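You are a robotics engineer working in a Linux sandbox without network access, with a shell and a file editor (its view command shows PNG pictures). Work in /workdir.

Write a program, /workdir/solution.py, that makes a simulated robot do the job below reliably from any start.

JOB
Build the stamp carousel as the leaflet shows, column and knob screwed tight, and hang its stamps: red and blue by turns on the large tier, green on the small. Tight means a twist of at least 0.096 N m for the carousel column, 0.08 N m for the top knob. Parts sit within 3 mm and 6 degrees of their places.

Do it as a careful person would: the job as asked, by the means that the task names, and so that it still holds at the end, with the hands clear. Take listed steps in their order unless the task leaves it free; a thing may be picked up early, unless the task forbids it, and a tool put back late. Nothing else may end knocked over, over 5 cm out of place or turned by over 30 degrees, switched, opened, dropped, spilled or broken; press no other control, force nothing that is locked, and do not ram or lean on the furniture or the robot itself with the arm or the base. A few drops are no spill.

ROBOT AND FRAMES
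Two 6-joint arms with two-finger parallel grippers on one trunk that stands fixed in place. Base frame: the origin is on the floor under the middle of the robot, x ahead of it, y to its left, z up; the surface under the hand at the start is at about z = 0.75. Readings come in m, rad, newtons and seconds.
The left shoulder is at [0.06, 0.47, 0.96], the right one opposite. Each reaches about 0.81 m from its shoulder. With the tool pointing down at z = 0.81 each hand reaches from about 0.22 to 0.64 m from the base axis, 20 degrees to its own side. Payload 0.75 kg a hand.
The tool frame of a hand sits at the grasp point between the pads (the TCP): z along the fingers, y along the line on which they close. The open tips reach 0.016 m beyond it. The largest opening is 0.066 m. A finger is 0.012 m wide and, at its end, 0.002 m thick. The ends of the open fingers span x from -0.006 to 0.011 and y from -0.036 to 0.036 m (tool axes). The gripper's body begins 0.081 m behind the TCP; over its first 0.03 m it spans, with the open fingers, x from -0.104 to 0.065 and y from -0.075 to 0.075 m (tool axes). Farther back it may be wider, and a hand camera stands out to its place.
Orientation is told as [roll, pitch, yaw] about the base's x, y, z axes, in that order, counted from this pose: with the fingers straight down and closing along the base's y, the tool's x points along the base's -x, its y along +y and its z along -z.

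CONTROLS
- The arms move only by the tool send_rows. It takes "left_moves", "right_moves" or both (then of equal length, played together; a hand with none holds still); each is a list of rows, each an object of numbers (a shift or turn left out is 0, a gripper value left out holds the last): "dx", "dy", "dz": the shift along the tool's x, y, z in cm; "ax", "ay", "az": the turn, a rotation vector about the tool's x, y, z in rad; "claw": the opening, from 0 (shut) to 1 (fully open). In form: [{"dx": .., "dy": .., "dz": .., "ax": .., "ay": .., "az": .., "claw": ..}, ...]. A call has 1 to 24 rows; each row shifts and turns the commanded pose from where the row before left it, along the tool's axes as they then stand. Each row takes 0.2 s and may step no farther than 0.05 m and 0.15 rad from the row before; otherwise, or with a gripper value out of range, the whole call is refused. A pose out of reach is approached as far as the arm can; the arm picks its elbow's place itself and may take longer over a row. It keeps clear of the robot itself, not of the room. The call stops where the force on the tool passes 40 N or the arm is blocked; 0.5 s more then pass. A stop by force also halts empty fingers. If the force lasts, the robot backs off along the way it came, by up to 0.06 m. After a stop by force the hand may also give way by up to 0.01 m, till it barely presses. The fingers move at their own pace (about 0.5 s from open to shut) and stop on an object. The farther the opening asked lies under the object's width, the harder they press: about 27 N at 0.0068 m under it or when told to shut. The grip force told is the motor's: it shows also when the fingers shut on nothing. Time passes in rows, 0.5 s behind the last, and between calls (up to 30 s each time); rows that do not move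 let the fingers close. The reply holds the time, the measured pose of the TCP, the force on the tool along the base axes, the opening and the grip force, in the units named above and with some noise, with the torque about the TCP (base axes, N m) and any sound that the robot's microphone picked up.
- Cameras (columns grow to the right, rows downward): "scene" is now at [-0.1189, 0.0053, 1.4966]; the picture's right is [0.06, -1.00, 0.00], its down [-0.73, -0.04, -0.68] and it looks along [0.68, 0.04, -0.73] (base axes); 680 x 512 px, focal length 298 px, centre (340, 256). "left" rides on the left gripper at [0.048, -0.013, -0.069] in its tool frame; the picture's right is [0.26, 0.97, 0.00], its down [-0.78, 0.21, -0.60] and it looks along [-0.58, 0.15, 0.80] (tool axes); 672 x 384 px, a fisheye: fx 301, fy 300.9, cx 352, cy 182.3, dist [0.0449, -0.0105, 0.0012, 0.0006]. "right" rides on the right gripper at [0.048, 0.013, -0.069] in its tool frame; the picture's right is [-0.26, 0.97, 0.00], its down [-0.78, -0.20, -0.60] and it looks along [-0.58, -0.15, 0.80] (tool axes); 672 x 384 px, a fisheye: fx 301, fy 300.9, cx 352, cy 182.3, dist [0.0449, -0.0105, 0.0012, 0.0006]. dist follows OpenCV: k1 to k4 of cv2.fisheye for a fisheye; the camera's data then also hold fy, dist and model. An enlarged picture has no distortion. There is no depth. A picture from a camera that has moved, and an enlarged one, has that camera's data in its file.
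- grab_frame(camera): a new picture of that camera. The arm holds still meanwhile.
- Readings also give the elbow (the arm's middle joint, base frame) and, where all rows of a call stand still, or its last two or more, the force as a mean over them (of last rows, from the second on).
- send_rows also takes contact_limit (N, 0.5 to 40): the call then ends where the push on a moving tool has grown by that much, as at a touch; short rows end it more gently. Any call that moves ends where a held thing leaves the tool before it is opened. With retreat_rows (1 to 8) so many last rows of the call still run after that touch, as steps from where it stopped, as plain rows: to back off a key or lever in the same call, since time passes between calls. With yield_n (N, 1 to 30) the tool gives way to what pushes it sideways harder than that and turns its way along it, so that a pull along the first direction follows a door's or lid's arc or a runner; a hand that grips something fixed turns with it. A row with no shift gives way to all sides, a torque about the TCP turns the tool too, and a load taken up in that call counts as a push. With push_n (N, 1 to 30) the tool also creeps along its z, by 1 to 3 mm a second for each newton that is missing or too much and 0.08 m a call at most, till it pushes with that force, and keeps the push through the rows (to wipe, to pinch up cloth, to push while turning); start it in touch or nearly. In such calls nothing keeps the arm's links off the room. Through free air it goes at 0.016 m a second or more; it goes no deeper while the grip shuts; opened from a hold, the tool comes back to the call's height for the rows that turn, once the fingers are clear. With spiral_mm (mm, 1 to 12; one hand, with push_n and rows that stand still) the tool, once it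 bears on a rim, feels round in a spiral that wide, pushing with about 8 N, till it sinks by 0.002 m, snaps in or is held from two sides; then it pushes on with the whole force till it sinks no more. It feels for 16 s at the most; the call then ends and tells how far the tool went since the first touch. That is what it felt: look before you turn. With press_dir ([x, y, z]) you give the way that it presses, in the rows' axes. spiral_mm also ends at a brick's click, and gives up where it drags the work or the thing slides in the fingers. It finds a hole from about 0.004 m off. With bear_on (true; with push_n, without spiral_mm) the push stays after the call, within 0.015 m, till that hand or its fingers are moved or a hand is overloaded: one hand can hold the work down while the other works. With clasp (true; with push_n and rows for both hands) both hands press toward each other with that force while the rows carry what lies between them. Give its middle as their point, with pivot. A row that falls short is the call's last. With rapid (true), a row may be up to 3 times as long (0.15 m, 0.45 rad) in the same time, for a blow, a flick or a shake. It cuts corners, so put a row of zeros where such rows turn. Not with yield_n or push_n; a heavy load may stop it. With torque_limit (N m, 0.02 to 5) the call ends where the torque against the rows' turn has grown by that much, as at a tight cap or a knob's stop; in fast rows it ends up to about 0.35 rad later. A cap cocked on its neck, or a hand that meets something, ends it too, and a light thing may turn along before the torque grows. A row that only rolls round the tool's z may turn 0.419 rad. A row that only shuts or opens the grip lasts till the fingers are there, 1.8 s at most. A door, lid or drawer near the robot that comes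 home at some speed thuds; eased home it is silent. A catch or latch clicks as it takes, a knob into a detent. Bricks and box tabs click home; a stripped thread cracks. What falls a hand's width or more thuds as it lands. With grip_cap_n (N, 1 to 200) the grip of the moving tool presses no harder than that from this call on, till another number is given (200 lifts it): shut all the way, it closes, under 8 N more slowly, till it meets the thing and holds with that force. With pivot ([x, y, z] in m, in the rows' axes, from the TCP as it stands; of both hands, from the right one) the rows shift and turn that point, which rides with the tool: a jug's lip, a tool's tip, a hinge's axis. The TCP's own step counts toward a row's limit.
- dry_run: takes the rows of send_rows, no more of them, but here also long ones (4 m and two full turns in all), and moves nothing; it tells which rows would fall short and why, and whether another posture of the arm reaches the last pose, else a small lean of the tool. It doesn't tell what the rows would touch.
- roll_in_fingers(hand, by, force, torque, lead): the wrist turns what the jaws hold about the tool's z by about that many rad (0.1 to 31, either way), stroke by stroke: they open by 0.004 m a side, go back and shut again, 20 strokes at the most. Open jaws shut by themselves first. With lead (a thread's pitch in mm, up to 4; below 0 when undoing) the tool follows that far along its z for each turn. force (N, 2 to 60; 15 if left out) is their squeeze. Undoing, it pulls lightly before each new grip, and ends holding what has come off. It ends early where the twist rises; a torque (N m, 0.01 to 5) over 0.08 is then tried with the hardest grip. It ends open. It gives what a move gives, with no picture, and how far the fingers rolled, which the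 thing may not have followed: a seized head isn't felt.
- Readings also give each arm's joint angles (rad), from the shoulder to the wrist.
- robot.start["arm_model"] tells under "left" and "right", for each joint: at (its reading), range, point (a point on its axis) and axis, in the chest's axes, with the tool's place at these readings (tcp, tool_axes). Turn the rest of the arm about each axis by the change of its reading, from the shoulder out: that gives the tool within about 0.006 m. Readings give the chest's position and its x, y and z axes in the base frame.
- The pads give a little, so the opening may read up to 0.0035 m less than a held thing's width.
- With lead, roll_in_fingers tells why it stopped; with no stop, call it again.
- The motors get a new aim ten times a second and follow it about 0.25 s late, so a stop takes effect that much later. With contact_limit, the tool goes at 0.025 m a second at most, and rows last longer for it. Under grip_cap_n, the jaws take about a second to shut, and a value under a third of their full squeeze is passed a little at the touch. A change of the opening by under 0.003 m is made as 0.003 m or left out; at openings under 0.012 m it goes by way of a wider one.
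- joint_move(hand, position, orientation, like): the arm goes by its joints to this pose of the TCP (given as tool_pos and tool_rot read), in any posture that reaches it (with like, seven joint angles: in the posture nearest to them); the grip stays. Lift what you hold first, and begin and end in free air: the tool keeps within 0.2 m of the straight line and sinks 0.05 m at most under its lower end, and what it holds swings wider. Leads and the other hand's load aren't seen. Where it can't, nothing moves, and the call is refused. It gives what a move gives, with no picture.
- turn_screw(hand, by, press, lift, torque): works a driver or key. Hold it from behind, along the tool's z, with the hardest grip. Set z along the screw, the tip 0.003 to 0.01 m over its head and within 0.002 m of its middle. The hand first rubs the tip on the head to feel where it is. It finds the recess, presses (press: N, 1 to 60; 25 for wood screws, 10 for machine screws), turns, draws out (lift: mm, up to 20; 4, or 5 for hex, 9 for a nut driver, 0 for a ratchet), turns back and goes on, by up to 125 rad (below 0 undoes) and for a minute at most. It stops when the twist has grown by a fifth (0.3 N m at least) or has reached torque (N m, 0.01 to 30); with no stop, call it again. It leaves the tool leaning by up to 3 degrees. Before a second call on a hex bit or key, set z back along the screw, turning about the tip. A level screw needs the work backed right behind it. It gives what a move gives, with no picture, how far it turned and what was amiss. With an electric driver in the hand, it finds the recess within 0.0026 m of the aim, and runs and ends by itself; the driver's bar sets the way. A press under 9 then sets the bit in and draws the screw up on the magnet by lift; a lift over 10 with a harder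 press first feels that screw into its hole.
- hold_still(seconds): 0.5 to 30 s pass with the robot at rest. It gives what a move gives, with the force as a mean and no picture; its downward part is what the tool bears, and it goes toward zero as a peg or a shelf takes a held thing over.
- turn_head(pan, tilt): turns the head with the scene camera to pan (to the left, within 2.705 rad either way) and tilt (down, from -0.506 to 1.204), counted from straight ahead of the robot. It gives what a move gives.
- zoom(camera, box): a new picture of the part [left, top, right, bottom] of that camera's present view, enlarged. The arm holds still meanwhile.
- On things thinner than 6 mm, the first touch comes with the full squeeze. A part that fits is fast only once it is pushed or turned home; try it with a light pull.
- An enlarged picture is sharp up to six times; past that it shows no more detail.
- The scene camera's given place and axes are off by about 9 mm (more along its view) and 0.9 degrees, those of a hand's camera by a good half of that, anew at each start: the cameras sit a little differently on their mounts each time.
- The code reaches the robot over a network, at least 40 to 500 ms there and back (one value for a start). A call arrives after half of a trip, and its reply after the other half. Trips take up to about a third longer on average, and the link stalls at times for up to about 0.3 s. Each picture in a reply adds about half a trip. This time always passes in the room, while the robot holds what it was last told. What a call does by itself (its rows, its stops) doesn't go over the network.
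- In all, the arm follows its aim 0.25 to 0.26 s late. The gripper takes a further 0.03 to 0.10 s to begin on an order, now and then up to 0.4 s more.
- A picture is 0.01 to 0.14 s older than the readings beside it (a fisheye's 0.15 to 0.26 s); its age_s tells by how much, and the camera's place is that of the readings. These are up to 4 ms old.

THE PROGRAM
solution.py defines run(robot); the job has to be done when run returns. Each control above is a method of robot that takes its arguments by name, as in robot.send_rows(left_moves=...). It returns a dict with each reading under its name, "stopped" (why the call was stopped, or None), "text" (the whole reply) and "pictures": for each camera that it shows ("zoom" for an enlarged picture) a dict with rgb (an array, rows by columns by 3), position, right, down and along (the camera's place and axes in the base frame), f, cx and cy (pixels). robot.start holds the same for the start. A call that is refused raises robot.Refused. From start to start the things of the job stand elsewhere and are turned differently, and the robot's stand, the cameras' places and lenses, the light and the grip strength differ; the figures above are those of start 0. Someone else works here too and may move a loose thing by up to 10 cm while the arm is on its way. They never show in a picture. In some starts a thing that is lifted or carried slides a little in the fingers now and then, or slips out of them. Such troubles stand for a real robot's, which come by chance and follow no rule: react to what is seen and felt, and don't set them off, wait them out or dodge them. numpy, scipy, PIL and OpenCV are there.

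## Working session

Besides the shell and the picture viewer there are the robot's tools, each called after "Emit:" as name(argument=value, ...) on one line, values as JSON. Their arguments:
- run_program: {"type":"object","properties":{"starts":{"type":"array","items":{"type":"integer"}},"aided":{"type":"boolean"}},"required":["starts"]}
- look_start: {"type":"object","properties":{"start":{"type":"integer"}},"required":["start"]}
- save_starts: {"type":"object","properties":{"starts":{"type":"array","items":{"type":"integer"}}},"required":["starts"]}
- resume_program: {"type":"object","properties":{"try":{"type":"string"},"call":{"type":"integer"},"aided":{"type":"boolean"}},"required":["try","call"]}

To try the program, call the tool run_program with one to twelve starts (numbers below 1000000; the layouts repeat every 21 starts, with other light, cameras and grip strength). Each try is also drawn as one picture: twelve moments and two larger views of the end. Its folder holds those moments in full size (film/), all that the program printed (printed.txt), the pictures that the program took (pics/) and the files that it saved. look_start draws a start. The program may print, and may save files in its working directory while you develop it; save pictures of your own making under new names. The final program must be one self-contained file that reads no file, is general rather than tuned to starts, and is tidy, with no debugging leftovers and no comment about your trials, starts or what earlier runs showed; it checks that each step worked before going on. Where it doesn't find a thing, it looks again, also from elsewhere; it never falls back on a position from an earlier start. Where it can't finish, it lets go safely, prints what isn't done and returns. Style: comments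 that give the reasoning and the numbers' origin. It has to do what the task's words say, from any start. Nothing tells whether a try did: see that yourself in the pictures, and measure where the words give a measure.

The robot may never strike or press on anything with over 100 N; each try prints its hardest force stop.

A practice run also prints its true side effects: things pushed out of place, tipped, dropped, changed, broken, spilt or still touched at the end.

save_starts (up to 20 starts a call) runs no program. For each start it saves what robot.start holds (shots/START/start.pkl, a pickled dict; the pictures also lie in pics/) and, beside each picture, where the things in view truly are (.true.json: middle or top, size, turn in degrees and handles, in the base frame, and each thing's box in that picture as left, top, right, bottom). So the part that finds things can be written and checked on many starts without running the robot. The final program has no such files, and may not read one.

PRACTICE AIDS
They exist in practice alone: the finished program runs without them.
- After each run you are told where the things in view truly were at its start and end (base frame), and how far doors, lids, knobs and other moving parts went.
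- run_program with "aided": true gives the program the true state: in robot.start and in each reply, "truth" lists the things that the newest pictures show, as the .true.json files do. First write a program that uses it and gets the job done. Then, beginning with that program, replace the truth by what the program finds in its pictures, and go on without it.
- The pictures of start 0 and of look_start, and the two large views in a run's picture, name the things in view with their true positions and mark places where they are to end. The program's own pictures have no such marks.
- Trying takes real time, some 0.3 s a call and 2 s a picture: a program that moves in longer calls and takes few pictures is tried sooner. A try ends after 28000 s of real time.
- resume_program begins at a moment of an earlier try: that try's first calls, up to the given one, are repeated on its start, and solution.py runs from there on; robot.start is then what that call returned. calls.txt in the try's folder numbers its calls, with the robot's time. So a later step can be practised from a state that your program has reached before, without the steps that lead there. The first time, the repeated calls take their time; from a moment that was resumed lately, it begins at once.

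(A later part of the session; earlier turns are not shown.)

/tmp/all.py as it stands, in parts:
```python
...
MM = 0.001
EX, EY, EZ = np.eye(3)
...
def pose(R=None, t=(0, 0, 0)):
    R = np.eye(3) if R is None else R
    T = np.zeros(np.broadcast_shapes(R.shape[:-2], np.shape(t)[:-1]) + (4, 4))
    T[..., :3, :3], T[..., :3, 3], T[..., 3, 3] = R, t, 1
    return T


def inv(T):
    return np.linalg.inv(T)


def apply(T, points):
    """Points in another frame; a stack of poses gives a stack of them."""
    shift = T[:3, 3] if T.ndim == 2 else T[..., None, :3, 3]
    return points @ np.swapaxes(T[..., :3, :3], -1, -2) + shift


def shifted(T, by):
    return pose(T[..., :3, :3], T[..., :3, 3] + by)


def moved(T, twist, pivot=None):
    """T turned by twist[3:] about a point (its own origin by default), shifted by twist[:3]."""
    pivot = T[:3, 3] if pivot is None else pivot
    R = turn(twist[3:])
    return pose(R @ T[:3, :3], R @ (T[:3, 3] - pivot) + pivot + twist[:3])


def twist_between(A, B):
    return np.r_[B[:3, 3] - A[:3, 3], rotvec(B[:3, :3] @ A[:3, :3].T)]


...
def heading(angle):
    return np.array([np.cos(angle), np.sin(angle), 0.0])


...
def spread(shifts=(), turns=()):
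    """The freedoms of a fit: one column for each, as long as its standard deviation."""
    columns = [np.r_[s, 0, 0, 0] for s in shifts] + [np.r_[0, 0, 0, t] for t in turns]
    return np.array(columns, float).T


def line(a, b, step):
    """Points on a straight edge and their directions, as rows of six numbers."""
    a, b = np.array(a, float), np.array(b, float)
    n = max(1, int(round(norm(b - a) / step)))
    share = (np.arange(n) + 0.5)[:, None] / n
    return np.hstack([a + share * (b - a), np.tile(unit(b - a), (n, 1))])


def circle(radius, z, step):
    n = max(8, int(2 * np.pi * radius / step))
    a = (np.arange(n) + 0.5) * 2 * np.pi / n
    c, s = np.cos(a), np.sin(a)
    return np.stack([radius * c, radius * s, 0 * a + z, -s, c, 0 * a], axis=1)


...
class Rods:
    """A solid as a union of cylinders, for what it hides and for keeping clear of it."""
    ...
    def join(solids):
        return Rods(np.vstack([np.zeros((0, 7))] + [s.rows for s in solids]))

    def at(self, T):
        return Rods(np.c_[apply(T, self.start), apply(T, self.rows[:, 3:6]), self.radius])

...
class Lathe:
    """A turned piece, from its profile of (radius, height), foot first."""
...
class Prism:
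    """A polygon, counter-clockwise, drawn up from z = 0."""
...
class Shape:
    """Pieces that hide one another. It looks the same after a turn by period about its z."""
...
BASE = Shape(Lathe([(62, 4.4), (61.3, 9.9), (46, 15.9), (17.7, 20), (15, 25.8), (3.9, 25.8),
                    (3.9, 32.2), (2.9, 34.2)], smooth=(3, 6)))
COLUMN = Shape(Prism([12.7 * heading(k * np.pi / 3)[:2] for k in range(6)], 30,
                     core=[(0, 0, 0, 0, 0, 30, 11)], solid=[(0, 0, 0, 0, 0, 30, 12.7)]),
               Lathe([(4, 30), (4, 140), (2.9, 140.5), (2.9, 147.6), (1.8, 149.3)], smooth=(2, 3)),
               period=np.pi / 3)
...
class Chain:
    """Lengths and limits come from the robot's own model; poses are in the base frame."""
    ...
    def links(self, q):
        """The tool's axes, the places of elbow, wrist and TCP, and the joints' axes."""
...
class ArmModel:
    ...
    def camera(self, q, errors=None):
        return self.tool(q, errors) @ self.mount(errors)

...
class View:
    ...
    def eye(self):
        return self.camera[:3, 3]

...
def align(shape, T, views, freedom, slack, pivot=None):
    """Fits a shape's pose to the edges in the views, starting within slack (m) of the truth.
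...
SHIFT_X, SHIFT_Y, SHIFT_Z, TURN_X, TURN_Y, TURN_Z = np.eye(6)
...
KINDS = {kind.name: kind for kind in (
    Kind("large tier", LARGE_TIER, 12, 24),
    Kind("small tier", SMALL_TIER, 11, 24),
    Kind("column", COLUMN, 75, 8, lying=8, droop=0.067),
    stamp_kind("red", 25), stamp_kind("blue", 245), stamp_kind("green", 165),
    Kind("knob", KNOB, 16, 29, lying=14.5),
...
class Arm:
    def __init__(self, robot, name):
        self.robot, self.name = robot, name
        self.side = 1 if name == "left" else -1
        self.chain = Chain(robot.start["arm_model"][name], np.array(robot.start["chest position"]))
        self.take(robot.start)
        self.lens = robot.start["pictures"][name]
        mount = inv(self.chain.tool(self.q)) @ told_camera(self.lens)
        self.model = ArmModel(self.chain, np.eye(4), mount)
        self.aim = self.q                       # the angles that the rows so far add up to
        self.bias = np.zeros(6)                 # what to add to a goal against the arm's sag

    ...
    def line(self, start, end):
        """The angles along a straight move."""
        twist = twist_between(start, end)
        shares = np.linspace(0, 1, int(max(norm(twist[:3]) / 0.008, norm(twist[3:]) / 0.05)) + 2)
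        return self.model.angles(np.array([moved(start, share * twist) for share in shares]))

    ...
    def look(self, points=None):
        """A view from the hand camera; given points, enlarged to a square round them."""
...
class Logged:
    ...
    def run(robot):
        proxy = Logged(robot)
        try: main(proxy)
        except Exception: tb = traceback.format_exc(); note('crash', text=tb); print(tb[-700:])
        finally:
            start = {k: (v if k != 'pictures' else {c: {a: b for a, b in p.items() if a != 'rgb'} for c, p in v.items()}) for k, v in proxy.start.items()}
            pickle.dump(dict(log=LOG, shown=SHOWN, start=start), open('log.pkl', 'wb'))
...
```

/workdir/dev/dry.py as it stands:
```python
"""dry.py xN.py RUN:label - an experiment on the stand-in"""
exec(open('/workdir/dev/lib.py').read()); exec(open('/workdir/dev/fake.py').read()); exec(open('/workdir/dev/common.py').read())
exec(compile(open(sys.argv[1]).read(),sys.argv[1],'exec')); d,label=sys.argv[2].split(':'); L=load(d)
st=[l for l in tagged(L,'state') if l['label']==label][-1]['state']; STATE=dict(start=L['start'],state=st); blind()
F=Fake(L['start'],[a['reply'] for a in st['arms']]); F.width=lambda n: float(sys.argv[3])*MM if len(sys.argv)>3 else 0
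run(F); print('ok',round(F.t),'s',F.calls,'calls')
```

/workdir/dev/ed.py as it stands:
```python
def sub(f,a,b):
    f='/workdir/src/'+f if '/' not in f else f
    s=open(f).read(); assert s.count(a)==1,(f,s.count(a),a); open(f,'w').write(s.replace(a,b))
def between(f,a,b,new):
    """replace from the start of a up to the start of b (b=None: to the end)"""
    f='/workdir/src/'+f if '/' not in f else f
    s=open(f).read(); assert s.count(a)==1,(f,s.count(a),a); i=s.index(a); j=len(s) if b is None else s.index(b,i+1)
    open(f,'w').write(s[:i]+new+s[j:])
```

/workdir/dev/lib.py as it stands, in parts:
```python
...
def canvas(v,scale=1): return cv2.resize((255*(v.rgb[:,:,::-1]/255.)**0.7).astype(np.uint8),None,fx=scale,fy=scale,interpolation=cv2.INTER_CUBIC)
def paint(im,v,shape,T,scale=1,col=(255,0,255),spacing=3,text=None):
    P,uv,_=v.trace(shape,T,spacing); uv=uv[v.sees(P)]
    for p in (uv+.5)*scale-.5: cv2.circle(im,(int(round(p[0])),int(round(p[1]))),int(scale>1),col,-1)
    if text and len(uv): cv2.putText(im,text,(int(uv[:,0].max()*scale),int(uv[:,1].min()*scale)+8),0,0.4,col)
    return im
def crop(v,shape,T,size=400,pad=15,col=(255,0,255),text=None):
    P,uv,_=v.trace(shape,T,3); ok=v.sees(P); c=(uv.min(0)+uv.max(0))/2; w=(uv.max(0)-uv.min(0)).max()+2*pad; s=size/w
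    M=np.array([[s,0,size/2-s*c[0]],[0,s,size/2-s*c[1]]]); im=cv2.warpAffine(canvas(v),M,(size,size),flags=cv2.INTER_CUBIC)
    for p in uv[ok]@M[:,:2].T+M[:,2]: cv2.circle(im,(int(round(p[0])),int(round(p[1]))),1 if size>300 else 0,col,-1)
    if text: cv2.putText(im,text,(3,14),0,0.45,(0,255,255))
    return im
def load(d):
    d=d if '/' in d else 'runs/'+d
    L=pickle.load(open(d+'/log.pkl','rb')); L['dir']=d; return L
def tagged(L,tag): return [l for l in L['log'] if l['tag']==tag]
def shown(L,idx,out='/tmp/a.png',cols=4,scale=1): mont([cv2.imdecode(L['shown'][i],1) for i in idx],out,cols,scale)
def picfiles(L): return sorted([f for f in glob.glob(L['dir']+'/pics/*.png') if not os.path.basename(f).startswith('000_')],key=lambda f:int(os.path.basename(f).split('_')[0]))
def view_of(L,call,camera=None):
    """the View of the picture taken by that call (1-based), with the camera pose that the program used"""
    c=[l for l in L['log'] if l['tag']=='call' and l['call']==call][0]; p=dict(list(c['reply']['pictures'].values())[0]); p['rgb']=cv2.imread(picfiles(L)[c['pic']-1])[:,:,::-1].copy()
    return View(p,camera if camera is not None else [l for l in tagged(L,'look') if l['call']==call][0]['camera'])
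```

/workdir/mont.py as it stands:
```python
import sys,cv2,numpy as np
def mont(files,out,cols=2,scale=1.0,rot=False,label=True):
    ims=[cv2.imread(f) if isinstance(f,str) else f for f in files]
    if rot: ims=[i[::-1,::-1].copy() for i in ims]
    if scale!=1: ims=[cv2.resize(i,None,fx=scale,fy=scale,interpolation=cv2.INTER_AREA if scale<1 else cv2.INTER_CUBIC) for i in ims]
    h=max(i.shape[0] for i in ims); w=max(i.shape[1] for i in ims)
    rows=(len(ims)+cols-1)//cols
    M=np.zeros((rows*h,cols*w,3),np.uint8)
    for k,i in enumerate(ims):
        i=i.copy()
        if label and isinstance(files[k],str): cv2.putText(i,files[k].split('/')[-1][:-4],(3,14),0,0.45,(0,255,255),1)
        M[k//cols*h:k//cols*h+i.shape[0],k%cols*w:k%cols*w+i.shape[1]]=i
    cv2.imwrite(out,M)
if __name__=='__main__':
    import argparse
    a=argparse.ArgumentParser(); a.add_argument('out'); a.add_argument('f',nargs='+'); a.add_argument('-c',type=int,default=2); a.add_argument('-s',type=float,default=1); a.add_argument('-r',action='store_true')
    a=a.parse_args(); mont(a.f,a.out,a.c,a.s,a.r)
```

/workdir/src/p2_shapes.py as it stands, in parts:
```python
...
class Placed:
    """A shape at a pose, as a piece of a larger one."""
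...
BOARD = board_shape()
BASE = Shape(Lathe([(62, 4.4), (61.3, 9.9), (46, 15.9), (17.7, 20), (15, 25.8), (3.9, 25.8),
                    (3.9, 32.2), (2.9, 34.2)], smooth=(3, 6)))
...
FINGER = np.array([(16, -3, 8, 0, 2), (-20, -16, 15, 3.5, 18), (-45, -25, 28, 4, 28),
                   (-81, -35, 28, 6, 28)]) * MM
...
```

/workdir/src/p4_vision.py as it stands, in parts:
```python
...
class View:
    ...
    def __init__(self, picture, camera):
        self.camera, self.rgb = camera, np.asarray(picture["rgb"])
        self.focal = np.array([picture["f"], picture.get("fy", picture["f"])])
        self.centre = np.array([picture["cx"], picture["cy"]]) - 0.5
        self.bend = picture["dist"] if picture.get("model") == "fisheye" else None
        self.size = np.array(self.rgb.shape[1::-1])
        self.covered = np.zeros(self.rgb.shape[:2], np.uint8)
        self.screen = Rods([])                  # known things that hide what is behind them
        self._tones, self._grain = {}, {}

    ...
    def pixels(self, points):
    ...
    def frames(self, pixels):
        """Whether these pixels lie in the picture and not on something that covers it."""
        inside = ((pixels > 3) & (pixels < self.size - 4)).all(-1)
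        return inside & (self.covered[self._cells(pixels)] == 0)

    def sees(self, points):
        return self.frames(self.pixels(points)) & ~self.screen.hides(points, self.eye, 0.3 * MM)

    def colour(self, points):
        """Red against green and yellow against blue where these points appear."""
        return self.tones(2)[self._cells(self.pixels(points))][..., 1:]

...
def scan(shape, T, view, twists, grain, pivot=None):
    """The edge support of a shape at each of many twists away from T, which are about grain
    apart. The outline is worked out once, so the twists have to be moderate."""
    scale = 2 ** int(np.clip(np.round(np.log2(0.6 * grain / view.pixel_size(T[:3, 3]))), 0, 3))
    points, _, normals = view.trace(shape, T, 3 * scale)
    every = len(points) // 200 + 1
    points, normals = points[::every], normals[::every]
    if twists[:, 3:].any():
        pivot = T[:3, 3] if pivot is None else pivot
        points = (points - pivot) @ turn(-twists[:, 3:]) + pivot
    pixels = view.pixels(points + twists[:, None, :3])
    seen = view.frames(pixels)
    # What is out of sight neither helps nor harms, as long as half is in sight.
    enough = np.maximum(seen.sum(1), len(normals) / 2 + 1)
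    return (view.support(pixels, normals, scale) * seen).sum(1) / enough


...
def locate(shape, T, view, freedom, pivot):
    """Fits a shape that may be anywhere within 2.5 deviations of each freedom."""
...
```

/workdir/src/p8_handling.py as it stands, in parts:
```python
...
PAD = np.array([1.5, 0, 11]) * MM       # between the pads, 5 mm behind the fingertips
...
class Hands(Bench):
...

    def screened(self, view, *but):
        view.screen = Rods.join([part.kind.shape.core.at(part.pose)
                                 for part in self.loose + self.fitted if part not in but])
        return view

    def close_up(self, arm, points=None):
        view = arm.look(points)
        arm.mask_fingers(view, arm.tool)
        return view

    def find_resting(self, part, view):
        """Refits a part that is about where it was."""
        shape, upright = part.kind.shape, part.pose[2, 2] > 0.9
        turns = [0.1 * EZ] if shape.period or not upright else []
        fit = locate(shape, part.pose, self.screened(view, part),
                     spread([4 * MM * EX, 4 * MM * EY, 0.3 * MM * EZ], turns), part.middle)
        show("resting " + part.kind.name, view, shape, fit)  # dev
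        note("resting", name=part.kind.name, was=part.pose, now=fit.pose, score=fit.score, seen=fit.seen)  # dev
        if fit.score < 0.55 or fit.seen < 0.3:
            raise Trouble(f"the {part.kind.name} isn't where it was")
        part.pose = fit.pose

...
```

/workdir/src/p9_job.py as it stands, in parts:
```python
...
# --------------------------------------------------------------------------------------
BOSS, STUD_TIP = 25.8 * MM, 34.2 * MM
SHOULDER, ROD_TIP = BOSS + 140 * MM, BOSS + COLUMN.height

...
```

View /tmp/a.png

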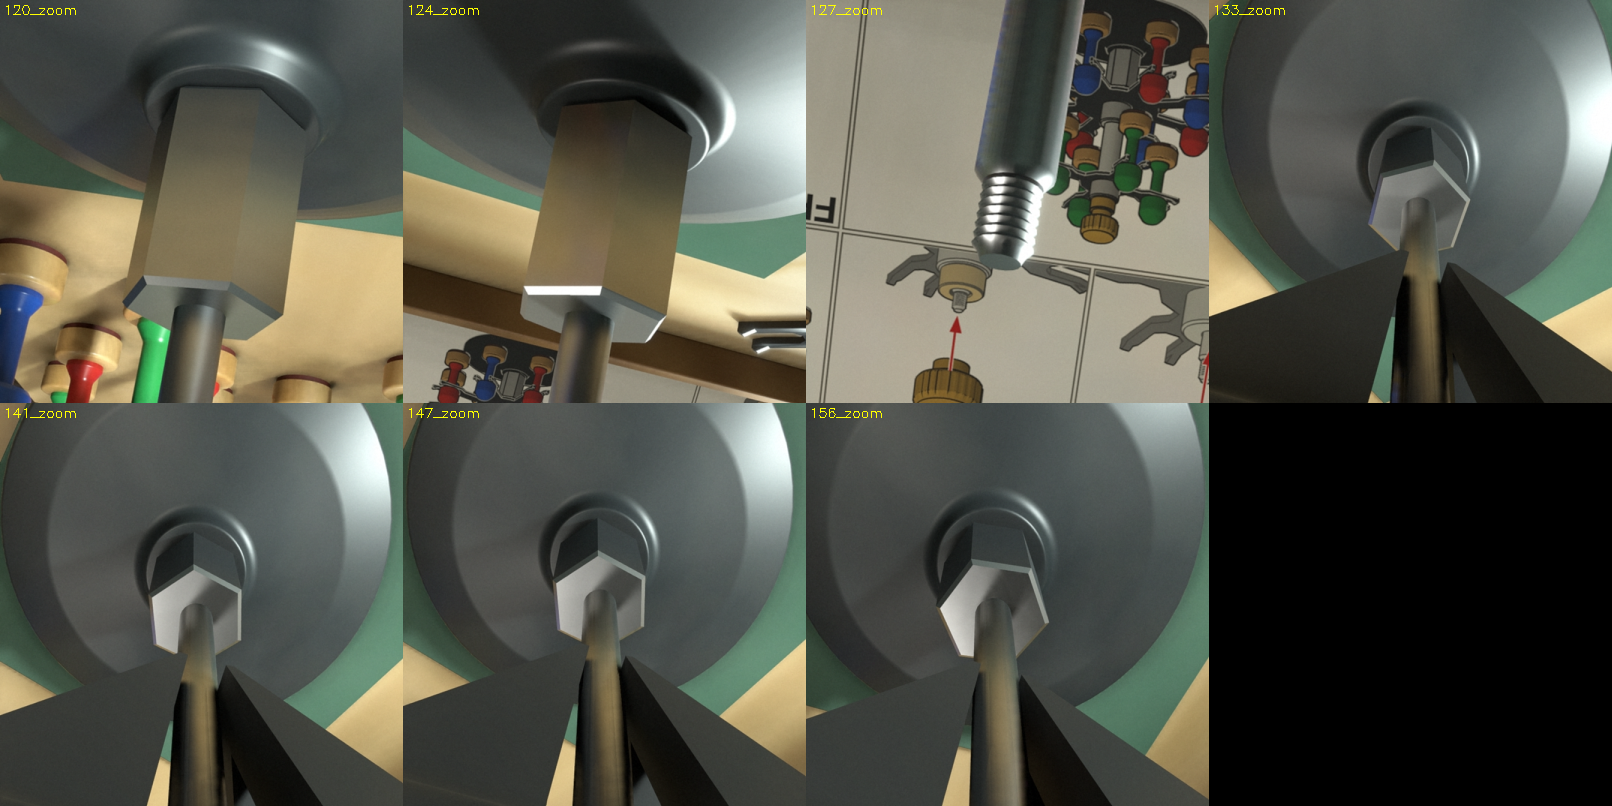

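```bash
cd /workdir; cat > /tmp/a.py <<'E'
exec(open('/workdir/dev/lib.py').read())
L=load('012_start1')
print([ (c['call'],c['reply']['left_grip_force']) for c in tagged(L,'call') if c['call'] in(17,19,25,31,39)])
print([(c['call'],c['reply'].get('left_mean force')) for c in tagged(L,'call') if c['call'] in(25,28,29,30,31,39)])
print([l for l in tagged(L,'call') if l['call']==39][0]['reply']['text'][-300:])
f=picfiles(L); off=len(f)-tagged(L,'call')[-1]['pic']; _p=picfiles; picfiles=lambda L:_p(L)[off:]
Z=[c['call'] for c in tagged(L,'call') if c['name']=='zoom']; V=[view_of(L,c) for c in Z[:3]]
HEX=Shape(Prism([12.7*heading(k*np.pi/3)[:2] for k in range(6)],29.3,core=[(0,0,0,0,0,30,11)],solid=[(0,0,0,0,0,30,12.7)]),Lathe([(4,30),(4,60)]),period=np.pi/3)
T=pose(t=(-.0105,.0012,.028))
g=max((align(HEX,moved(T,a*TURN_Z),V[:2],spread(np.eye(3)*.003,[EZ*.2]),.003) for a in np.arange(0,1.05,.1)),key=merit); print(g.pose[:3,3]*1e3,g.score)
ims=[]
for v in V[:2]:
    im=canvas(v); paint(im,v,HEX,g.pose); paint(im,v,BASE,pose(t=g.pose[:3,3]*[1,1,0]),col=(0,255,255)); ims.append(im)
im=canvas(V[2]); paint(im,V[2],COLUMN,g.pose); ims.append(im)
mont(ims,'/tmp/a.png',3)
E
python3 /tmp/a.py
```

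```text
[(17, 27.3), (19, 26.8), (25, 27.1), (31, 27.0), (39, 27.1)]
[(25, [1.03, -1.4, -0.02]), (28, [-0.85, 0.58, 4.25]), (29, [-3.88, 4.28, 9.31]), (30, [-4.12, 3.46, 10.12]), (31, [-2.74, 2.64, 12.5]), (39, [-2.52, 1.98, 9.51])]
angles: [-0.777, -0.377, 0.0, 1.84, -0.082, 1.698, -0.243]
right_elbow: [0.0209, -0.431, 1.2609]
left joints allow a turn about the tool's z of: [2.269, -3.665]
chest position: [-0.0001, 0.0, 0.96]
chest axes: [[1.0, 0.0, 0.0002], [0.0, 1.0, 0.0], [-0.0002, 0.0, 1.0]]
head pan, tilt: [-0.005, 0.846]
[-10.8    1.44  28.12] 0.41256769674142
```

View /tmp/a.png

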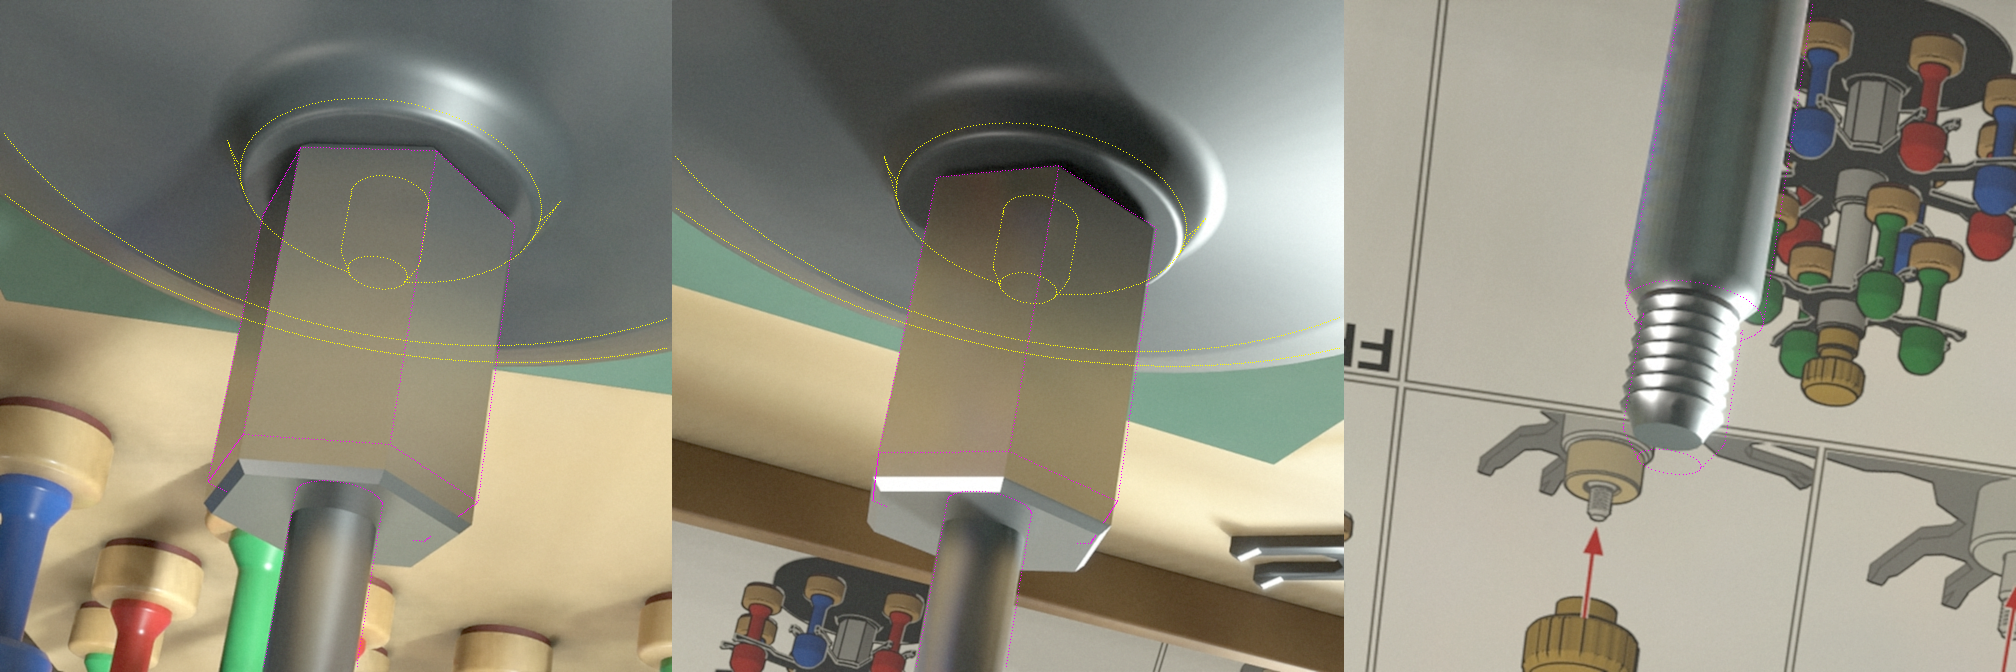

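```bash
cd /workdir
python3 - <<'E'
exec(open('/workdir/dev/ed.py').read())
between('p2_shapes.py','BASE = Shape','BUSH =','''BASE = Shape(Lathe([(62, 4.4), (61.3, 9.9), (46, 15.9), (17.7, 20), (14.6, 26.6), (3.9, 27),
                    (3.9, 33), (2.9, 35)], smooth=(3, 6)))
HEXAGON = Prism([12.7 * heading(k * np.pi / 3)[:2] for k in range(6)], 31,
                core=[(0, 0, 0, 0, 0, 31, 11)], solid=[(0, 0, -1, 0, 0, 32, 12.7)])
COLUMN = Shape(Placed(HEXAGON, pose(t=MM * EZ)),
               Lathe([(4, 33), (4, 140.3), (2.9, 140.8), (2.9, 147.3), (1.8, 149)], smooth=(2, 3)),
               period=np.pi / 3)
''')
open('/workdir/src/p2_shapes.py','a').write('''

class Fingers:
    """The fingers of a hand at a pose, for what they hide from its camera."""
    LEVELS = np.r_[16.5:-30:-1, -30:-66:-3] * MM

    def __init__(self, tool, gap):
        self.inward, self.gap = inv(tool), gap
        self.sections = [np.interp(-self.LEVELS, -FINGER[:, 0], column) for column in FINGER.T[1:]]

    def hides(self, points, eye, margin):
        points, eye = apply(self.inward, points), apply(self.inward, eye)
        share = (self.LEVELS - eye[2]) / (points[:, 2:] - eye[2] + 1e-12)
        x, y = (eye[k] + share * (points[:, k, None] - eye[k]) for k in (0, 1))
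        y = np.abs(y) - self.gap / 2
        x0, x1, y0, y1 = self.sections
        return ((share > 0) & (share < 1) & (x > x0 - margin) & (x < x1 + margin)
                & (y > y0 - margin) & (y < y1 + margin)).any(1)
''')
sub('p4_vision.py',"        self.screen = Rods([])                  # known things that hide what is behind them","        self.screens = []                       # known things that hide what is behind them")
between('p4_vision.py','    def sees(self','    def colour','''    def hidden(self, points):
        return np.any([np.zeros(len(points), bool)]
                      + [screen.hides(points, self.eye, 0.4 * MM) for screen in self.screens], axis=0)

    def sees(self, points):
        return self.frames(self.pixels(points)) & ~self.hidden(points)

''')
sub('p4_vision.py','''    every = len(points) // 200 + 1
    points, normals = points[::every], normals[::every]
''','''    chosen = np.flatnonzero(~view.hidden(points))
    chosen = chosen[::len(chosen) // 200 + 1]
    points, normals = points[chosen], normals[chosen]
''')
between('p8_handling.py','    def screened','    def find_resting','''    def screened(self, view, *but):
        """The view, with the known parts but these as things that hide others."""
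        parts = [part for part in self.loose + self.fitted if part not in but]
        view.screens[1:] = [Rods.join([part.kind.shape.core.at(part.pose) for part in parts])]
        return view

    @staticmethod
    def close_up(arm, points=None):
        view = arm.look(points)
        view.screens = [Fingers(arm.tool, arm.gap)]
        return view

''')
sub('p9_job.py','''BOSS, STUD_TIP = 25.8 * MM, 34.2 * MM
SHOULDER, ROD_TIP = BOSS + 140 * MM, BOSS + COLUMN.height''','''BOSS, STUD_TIP = 27 * MM, 35 * MM
SHOULDER, ROD_TIP = BOSS + 140.6 * MM, BOSS + COLUMN.height''')
between('/workdir/dev/lib.py','def picfiles','def view_of','''def picfiles(L):
    f=sorted([f for f in glob.glob(L['dir']+'/pics/*.png') if not os.path.basename(f).startswith('000_')],key=lambda f:int(os.path.basename(f).split('_')[0]))
    return f[len(f)-tagged(L,'call')[-1]['pic']:]
def hand_view(L,call):
    l=[l for l in tagged(L,'look') if l['call']==call][0]; v=view_of(L,call); v.screens=[Fingers(l['tool'],l['gap'])]; return v,l['tool']
''')
E
cat > /tmp/a.py <<'E'
exec(open('/workdir/dev/lib.py').read())
ims=[]; k=KINDS['column']
for d,cs in (('010_start0',(58,61)),('010_start1',(62,65,66,73))):
    L=load(d); H=tagged(L,'gripped')[0]['hold']
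    for c in cs:
        v,tool=hand_view(L,c); x,y,z=tool[:3,:3].T; T=tool@H
        fr=spread([1.5*MM*x,.5*MM*y,1.5*MM*z],[.02*np.cross(y,T[:3,2]),.06*y,.08*T[:3,2]])
        f=locate(COLUMN,T,v,fr,apply(tool,PAD)); h=inv(tool)@f.pose
        print(d,c,round(f.score,2),round(f.seen,2),'grip',apply(h,k.grip*EZ)*1e3,'foot',h[:3,3]*1e3,np.degrees(twist_between(H,h)[3:])); ims.append(crop(v,COLUMN,f.pose,500))
mont(ims,'/tmp/a.png',3)
E
python3 /tmp/a.py
```

```text
010_start0 58 0.53 0.71 grip [ 1.46  0.19 11.07] foot [-0.2   0.96 86.05] [-0.61 -1.24 -4.01]
010_start0 61 0.51 0.71 grip [1.61 0.36 7.83] foot [ 0.96  0.67 82.83] [-0.27 -0.46 -6.95]
010_start1 62 0.84 0.73 grip [ 2.37  0.32 10.95] foot [ 0.51 -0.19 85.93] [ 0.37 -1.61 -0.47]
010_start1 65 0.76 0.75 grip [2.49 0.29 8.95] foot [ 1.34 -0.26 83.94] [ 0.39 -1.07 -0.09]
010_start1 66 0.68 0.69 grip [-1.66  0.76 13.86] foot [ 0.48  0.32 88.83] [ 0.29  1.45 -1.26]
010_start1 73 0.65 0.7 grip [ 1.95  0.43 11.51] foot [ 3.75  0.22 86.49] [ 0.12  1.19 -1.21]
```

View /tmp/a.png

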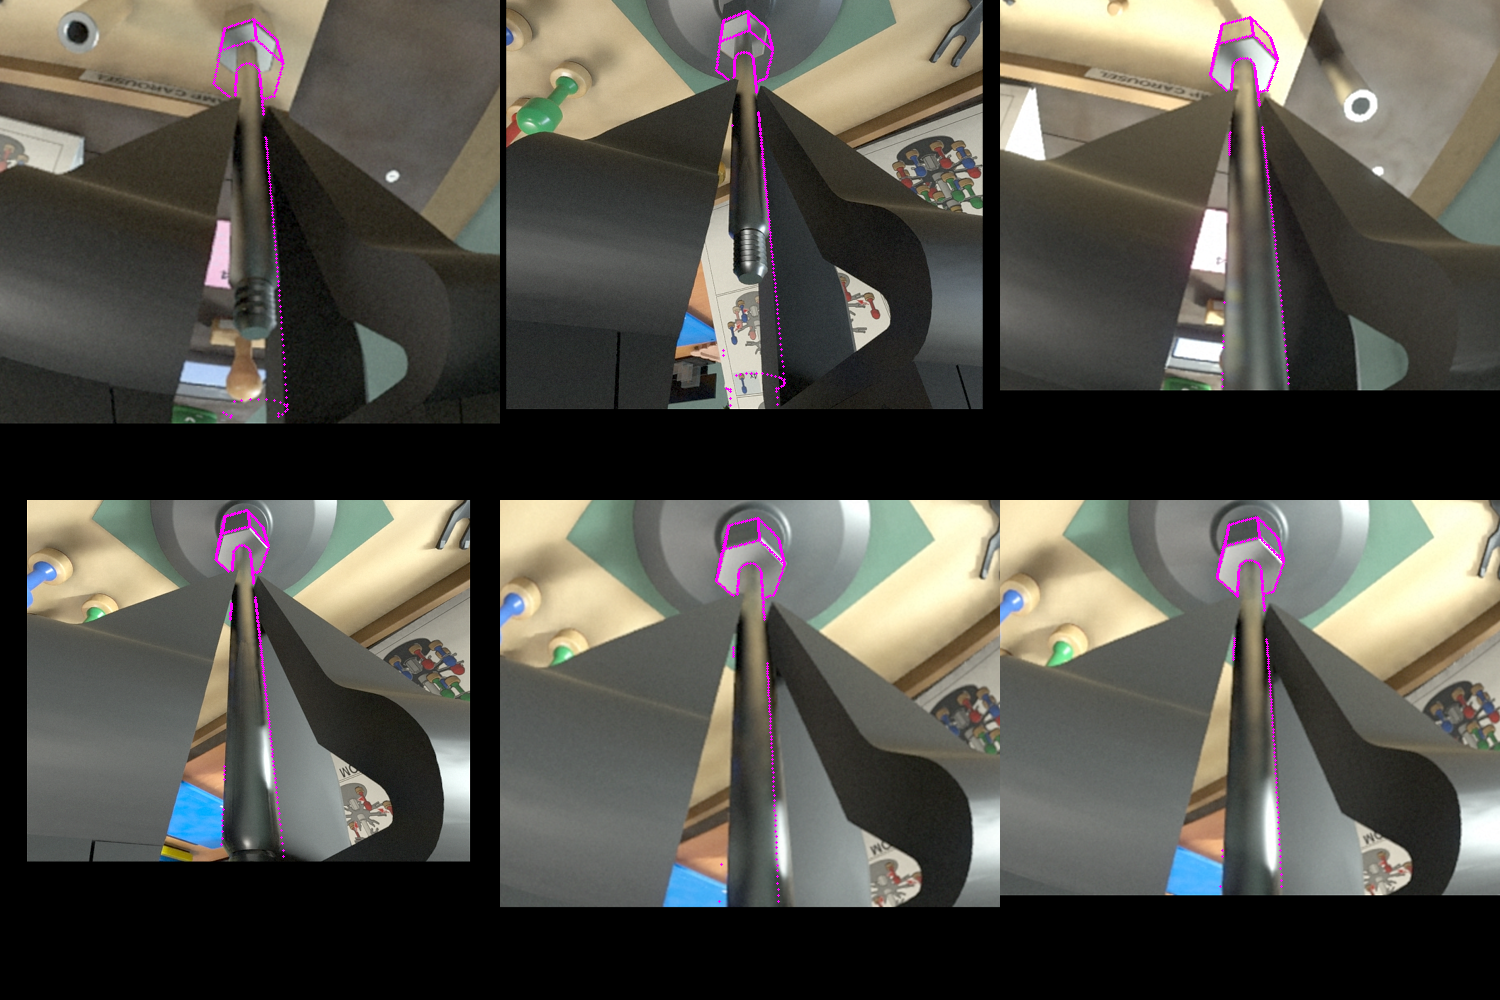

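```bash
cd /workdir; cat > /tmp/a.py <<'E'
exec(open('/workdir/dev/lib.py').read())
ims=[]; k=KINDS['column']
L=load('010_start0'); H=tagged(L,'gripped')[0]['hold']
for c in (58,61):
    v,tool=hand_view(L,c); x,y,z=tool[:3,:3].T; T=tool@H
    fr=spread([1.5*MM*x,.5*MM*y,1.5*MM*z],[.02*np.cross(y,T[:3,2]),.06*y,.08*T[:3,2]])
    f=max((locate(COLUMN,shifted(T,s*MM*z),v,fr,apply(tool,PAD)) for s in range(0,45,5)),key=merit); h=inv(tool)@f.pose
    print(c,round(f.score,2),round(f.seen,2),'grip',apply(h,k.grip*EZ)*1e3,'foot',h[:3,3]*1e3,np.degrees(twist_between(H,h)[3:]),'world',f.pose[:3,3]*1e3); ims.append(crop(v,COLUMN,f.pose,500))
mont(ims,'/tmp/a.png',3)
for d,cs in(('010_start0',range(49,62)),('010_start1',range(59,66))):
  L=load(d)
  for c in tagged(L,'call'):
    if c['call'] in cs and c['name']=='send_rows':
        r=c['reply']; print(c['call'],r['t'],np.array(r['left_tool_pos'])*1e3,r['left_force'],r['left_finger_gap'],r['left_grip_force'],r['stopped'],len(c['kw']['left_moves']),r['text'].split('head pan')[1][22:])
E
python3 /tmp/a.py
```

```text
58 0.78 0.79 grip [ 2.    0.09 31.61] foot [  2.37  -0.25 106.61] [ 0.18  0.35 -4.21] world [109.56 312.01  -0.57]
61 0.73 0.8 grip [ 2.88 -0.17 29.9 ] foot [  3.01  -0.28 104.9 ] [ 0.02  0.16 -9.43] world [ 5.86 -5.09 34.94]
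49 129.4 [538.8 462.6 836.8] [0.0, 0.7, -0.9] 0.0216 0.0 None 18 
50 131.4 [539.5 463.5 838.5] [1.6, 0.1, 0.4] 0.0216 0.1 None 7 
51 133.5 [541.9 463.  842.2] [0.9, 0.3, -0.5] 0.0216 0.1 None 7 
52 135.5 [542.2 462.2 845.8] [0.7, -0.2, -0.3] 0.0216 0.1 None 7 
53 137.6 [543.1 462.5 846.3] [2.8, 0.0, -1.0] 0.0216 0.2 None 7 
54 139.6 [541.9 462.8 847.3] [2.2, -0.3, -0.9] 0.0216 0.0 None 7 
55 141.7 [542.5 462.6 848.6] [0.0, 0.0, -0.5] 0.0216 0.0 None 7 
56 143.1 [542.5 462.5 848.7] [-1.1, 0.3, 0.0] 0.007 26.9 None 3 
57 145.0 [542.4 462.2 868.1] [3.2, -0.9, 0.1] 0.007 27.0 None 6 
59 151.5 [430.9 145.4 902.1] [1.8, -1.2, 9.9] 0.0073 27.1 None 24 
60 152.3 [430.9 145.4 902.2] [2.1, -1.5, 4.4] 0.0073 27.2 None 1 
59 145.6 [542.3 361.3 847.2] [1.5, -0.2, -1.5] 0.0226 0.0 None 7 ]
60 147.0 [542.2 361.3 847.2] [2.4, -0.5, -0.1] 0.0072 27.3 None 3 ]
61 148.8 [541.4 361.6 865.1] [4.3, -0.9, -1.8] 0.0072 26.9 None 6 ]
63 155.0 [427.2  46.2 885. ] [1.3, -1.2, -0.3] 0.0072 27.0 None 24 ]
64 156.0 [427.3  46.3 884.9] [0.0, 1.3, -2.7] 0.0072 27.0 None 2 ]
```

View /tmp/a.png

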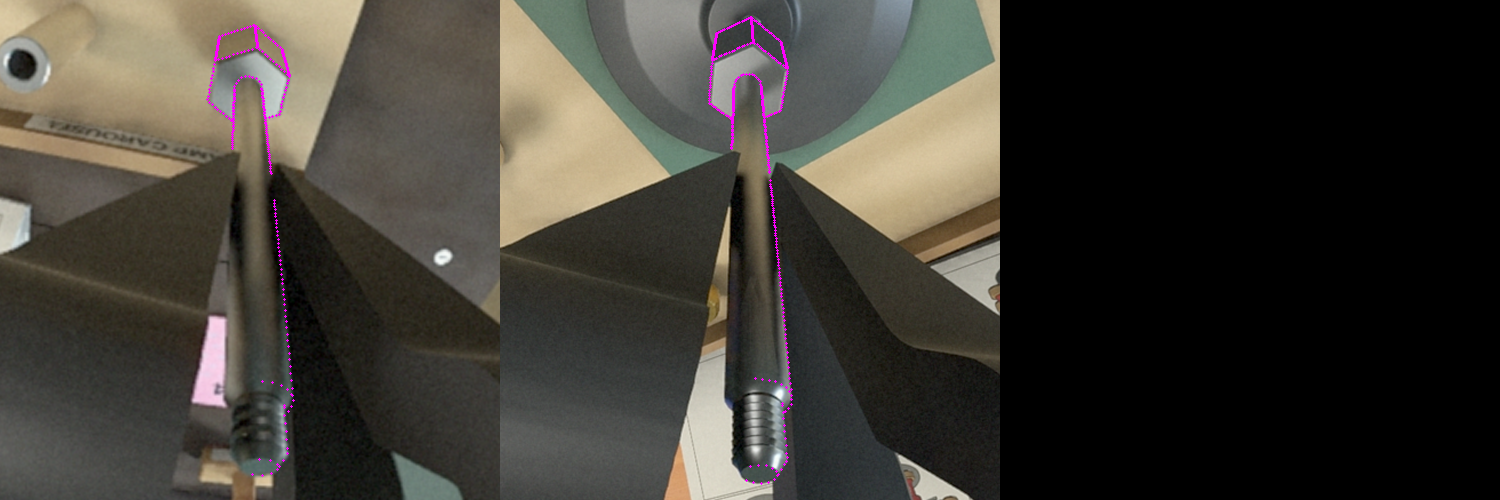

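```bash
cd /workdir; cat > /tmp/a.py <<'E'
exec(open('/workdir/dev/lib.py').read())
import matplotlib; 
E
python3 -c "import matplotlib" 2>&1; cat > /tmp/a.py <<'E'
exec(open('/workdir/dev/lib.py').read())
im=np.full((900,1500,3),255,np.uint8); n=0
for d in ('009_start2','009_start7','009_start13','010_start1','010_start0'):
  L=load(d); calls={c['call']:c for c in tagged(L,'call')}
  for name in('left','right'):
    ch=Chain(L['start']['arm_model'][name],np.array(L['start']['chest position'])); X=[];Y=[];K=[]
    for s in tagged(L,'sent'):
        rows=calls[s['call']]['kw'].get(name+'_moves')
        if s['arm']!=name or (s['call']+1 in calls and len(rows)==24 and calls[s['call']+1]['name']=='send_rows') or calls[s['call']]['reply'][name+'_grip_force']>5 or len(rows)==3: continue
        q=s['q']; R,P,A=ch.links(q); u=heading(q[0]); r=(P-ch.shoulder)@u
        cg=(P[1]+.4*(P[2]-P[1])-ch.shoulder)@u
        X.append([r[0],r[1],cg]); Y.append(s['aim']-q); K.append(len(rows)==7)
    X=np.array(X);Y=np.array(Y)*1e3;K=np.array(K)
    if len(X)<8: continue
    xs=[0.35*X[:,0]+0.65*X[:,2],X[:,2]-X[:,0],X[:,2]-X[:,1]]; out=[]
    for j,x in zip((1,2,4),xs):
        k=(x@Y[:,j])/(x@x); p=np.polyfit(x,Y[:,j],1); out.append(f"j{j}: k={k:.0f} sd={np.std(Y[:,j]-k*x):.1f} (lin {p[0]:.0f},{p[1]:.0f} sd={np.std(Y[:,j]-np.polyval(p,x)):.1f}) raw {Y[:,j].std():.1f}")
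    print(d,name,len(X),' | '.join(out),Y[:,[0,3,5]].mean(0),Y[:,[0,3,5]].std(0))
    if n<8:
      ox,oy=n%4*370+20,n//4*450+60
      cv2.line(im,(ox,oy),(ox+330,oy),(0,0,0)); cv2.line(im,(ox,oy-50),(ox,oy+350),(0,0,0)); cv2.putText(im,d+name,(ox,oy-40),0,.5,(0,0,0))
      for j,x,col in ((1,xs[0],(0,0,255)),(2,xs[1],(255,0,0))):
        for a,b,k in zip(x,Y[:,j],K): cv2.circle(im,(int(ox+a*600),int(oy-b*8)),3,col,-1 if k else 1)
    n+=1
cv2.imwrite('/tmp/a.png',im)
E
python3 /tmp/a.py
```

```text
Traceback (most recent call last):
  File "<string>", line 1, in <module>
    import matplotlib
ModuleNotFoundError: No module named 'matplotlib'
009_start2 left 67 j1: k=-47 sd=2.4 (lin -51,1 sd=2.4) raw 4.2 | j2: k=-30 sd=3.0 (lin -44,4 sd=3.0) raw 3.1 | j4: k=-153 sd=3.1 (lin -67,-2 sd=3.0) raw 3.0 [ 0.05  0.89 -1.24] [2.48 3.93 5.09]
009_start2 right 9 j1: k=-48 sd=6.2 (lin -37,-4 sd=6.2) raw 6.7 | j2: k=-31 sd=12.8 (lin -91,18 sd=12.7) raw 12.8 | j4: k=-17 sd=7.2 (lin -19,0 sd=7.2) raw 7.2 [-0.41  0.93 -0.16] [2.76 3.49 4.36]
009_start7 left 68 j1: k=-46 sd=3.1 (lin -50,1 sd=3.1) raw 5.1 | j2: k=-31 sd=3.5 (lin 14,-12 sd=3.4) raw 3.4 | j4: k=-58 sd=3.7 (lin 76,-3 sd=3.5) raw 3.6 [ 1.7  -1.47  2.  ] [3.16 3.9  5.87]
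009_start7 right 10 j1: k=-60 sd=2.3 (lin -68,3 sd=2.1) raw 7.9 | j2: k=-9 sd=5.3 (lin 56,-19 sd=5.2) raw 5.3 | j4: k=25 sd=3.5 (lin 127,-5 sd=3.1) raw 3.7 [-0.13  1.14 -0.85] [2.04 3.93 3.38]
009_start13 left 87 j1: k=-58 sd=3.7 (lin -45,-4 sd=3.6) raw 4.9 | j2: k=-25 sd=4.7 (lin 31,-16 sd=4.6) raw 4.6 | j4: k=103 sd=3.9 (lin -44,3 sd=3.8) raw 3.8 [-0.18 -1.2   1.12] [2.37 2.76 4.43]
009_start13 right 9 j1: k=-58 sd=2.7 (lin -56,-1 sd=2.7) raw 6.6 | j2: k=-16 sd=7.0 (lin 27,-13 sd=6.9) raw 6.9 | j4: k=3 sd=5.3 (lin 73,-2 sd=5.2) raw 5.3 [ 1.39 -0.44  2.99] [3.74 4.64 4.95]
010_start1 left 18 j1: k=-57 sd=5.8 (lin -67,3 sd=5.7) raw 8.9 | j2: k=-21 sd=10.8 (lin 113,-37 sd=10.5) raw 10.7 | j4: k=214 sd=5.8 (lin 226,1 sd=5.8) raw 6.1 [ 1.52 -0.66  0.67] [2.79 1.74 4.66]
010_start1 right 10 j1: k=-58 sd=5.6 (lin -81,8 sd=4.9) raw 10.8 | j2: k=-18 sd=9.8 (lin 119,-40 sd=9.2) raw 9.7 | j4: k=-32 sd=7.6 (lin 37,-3 sd=7.5) raw 7.5 [1.15 0.71 0.2 ] [4.97 4.19 6.58]
010_start0 left 16 j1: k=-57 sd=5.1 (lin -92,12 sd=3.4) raw 10.4 | j2: k=-13 sd=9.1 (lin 1,-4 sd=9.0) raw 9.0 | j4: k=-31 sd=5.1 (lin -19,-1 sd=5.1) raw 5.1 [0.26 0.32 0.05] [2.52 2.53 4.17]
010_start0 right 10 j1: k=-48 sd=4.0 (lin -34,-6 sd=3.7) raw 5.2 | j2: k=-23 sd=4.3 (lin -81,17 sd=4.2) raw 4.5 | j4: k=15 sd=3.2 (lin 89,-2 sd=3.0) raw 3.3 [-1.05  0.94 -1.43] [2.56 2.18 1.79]
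```

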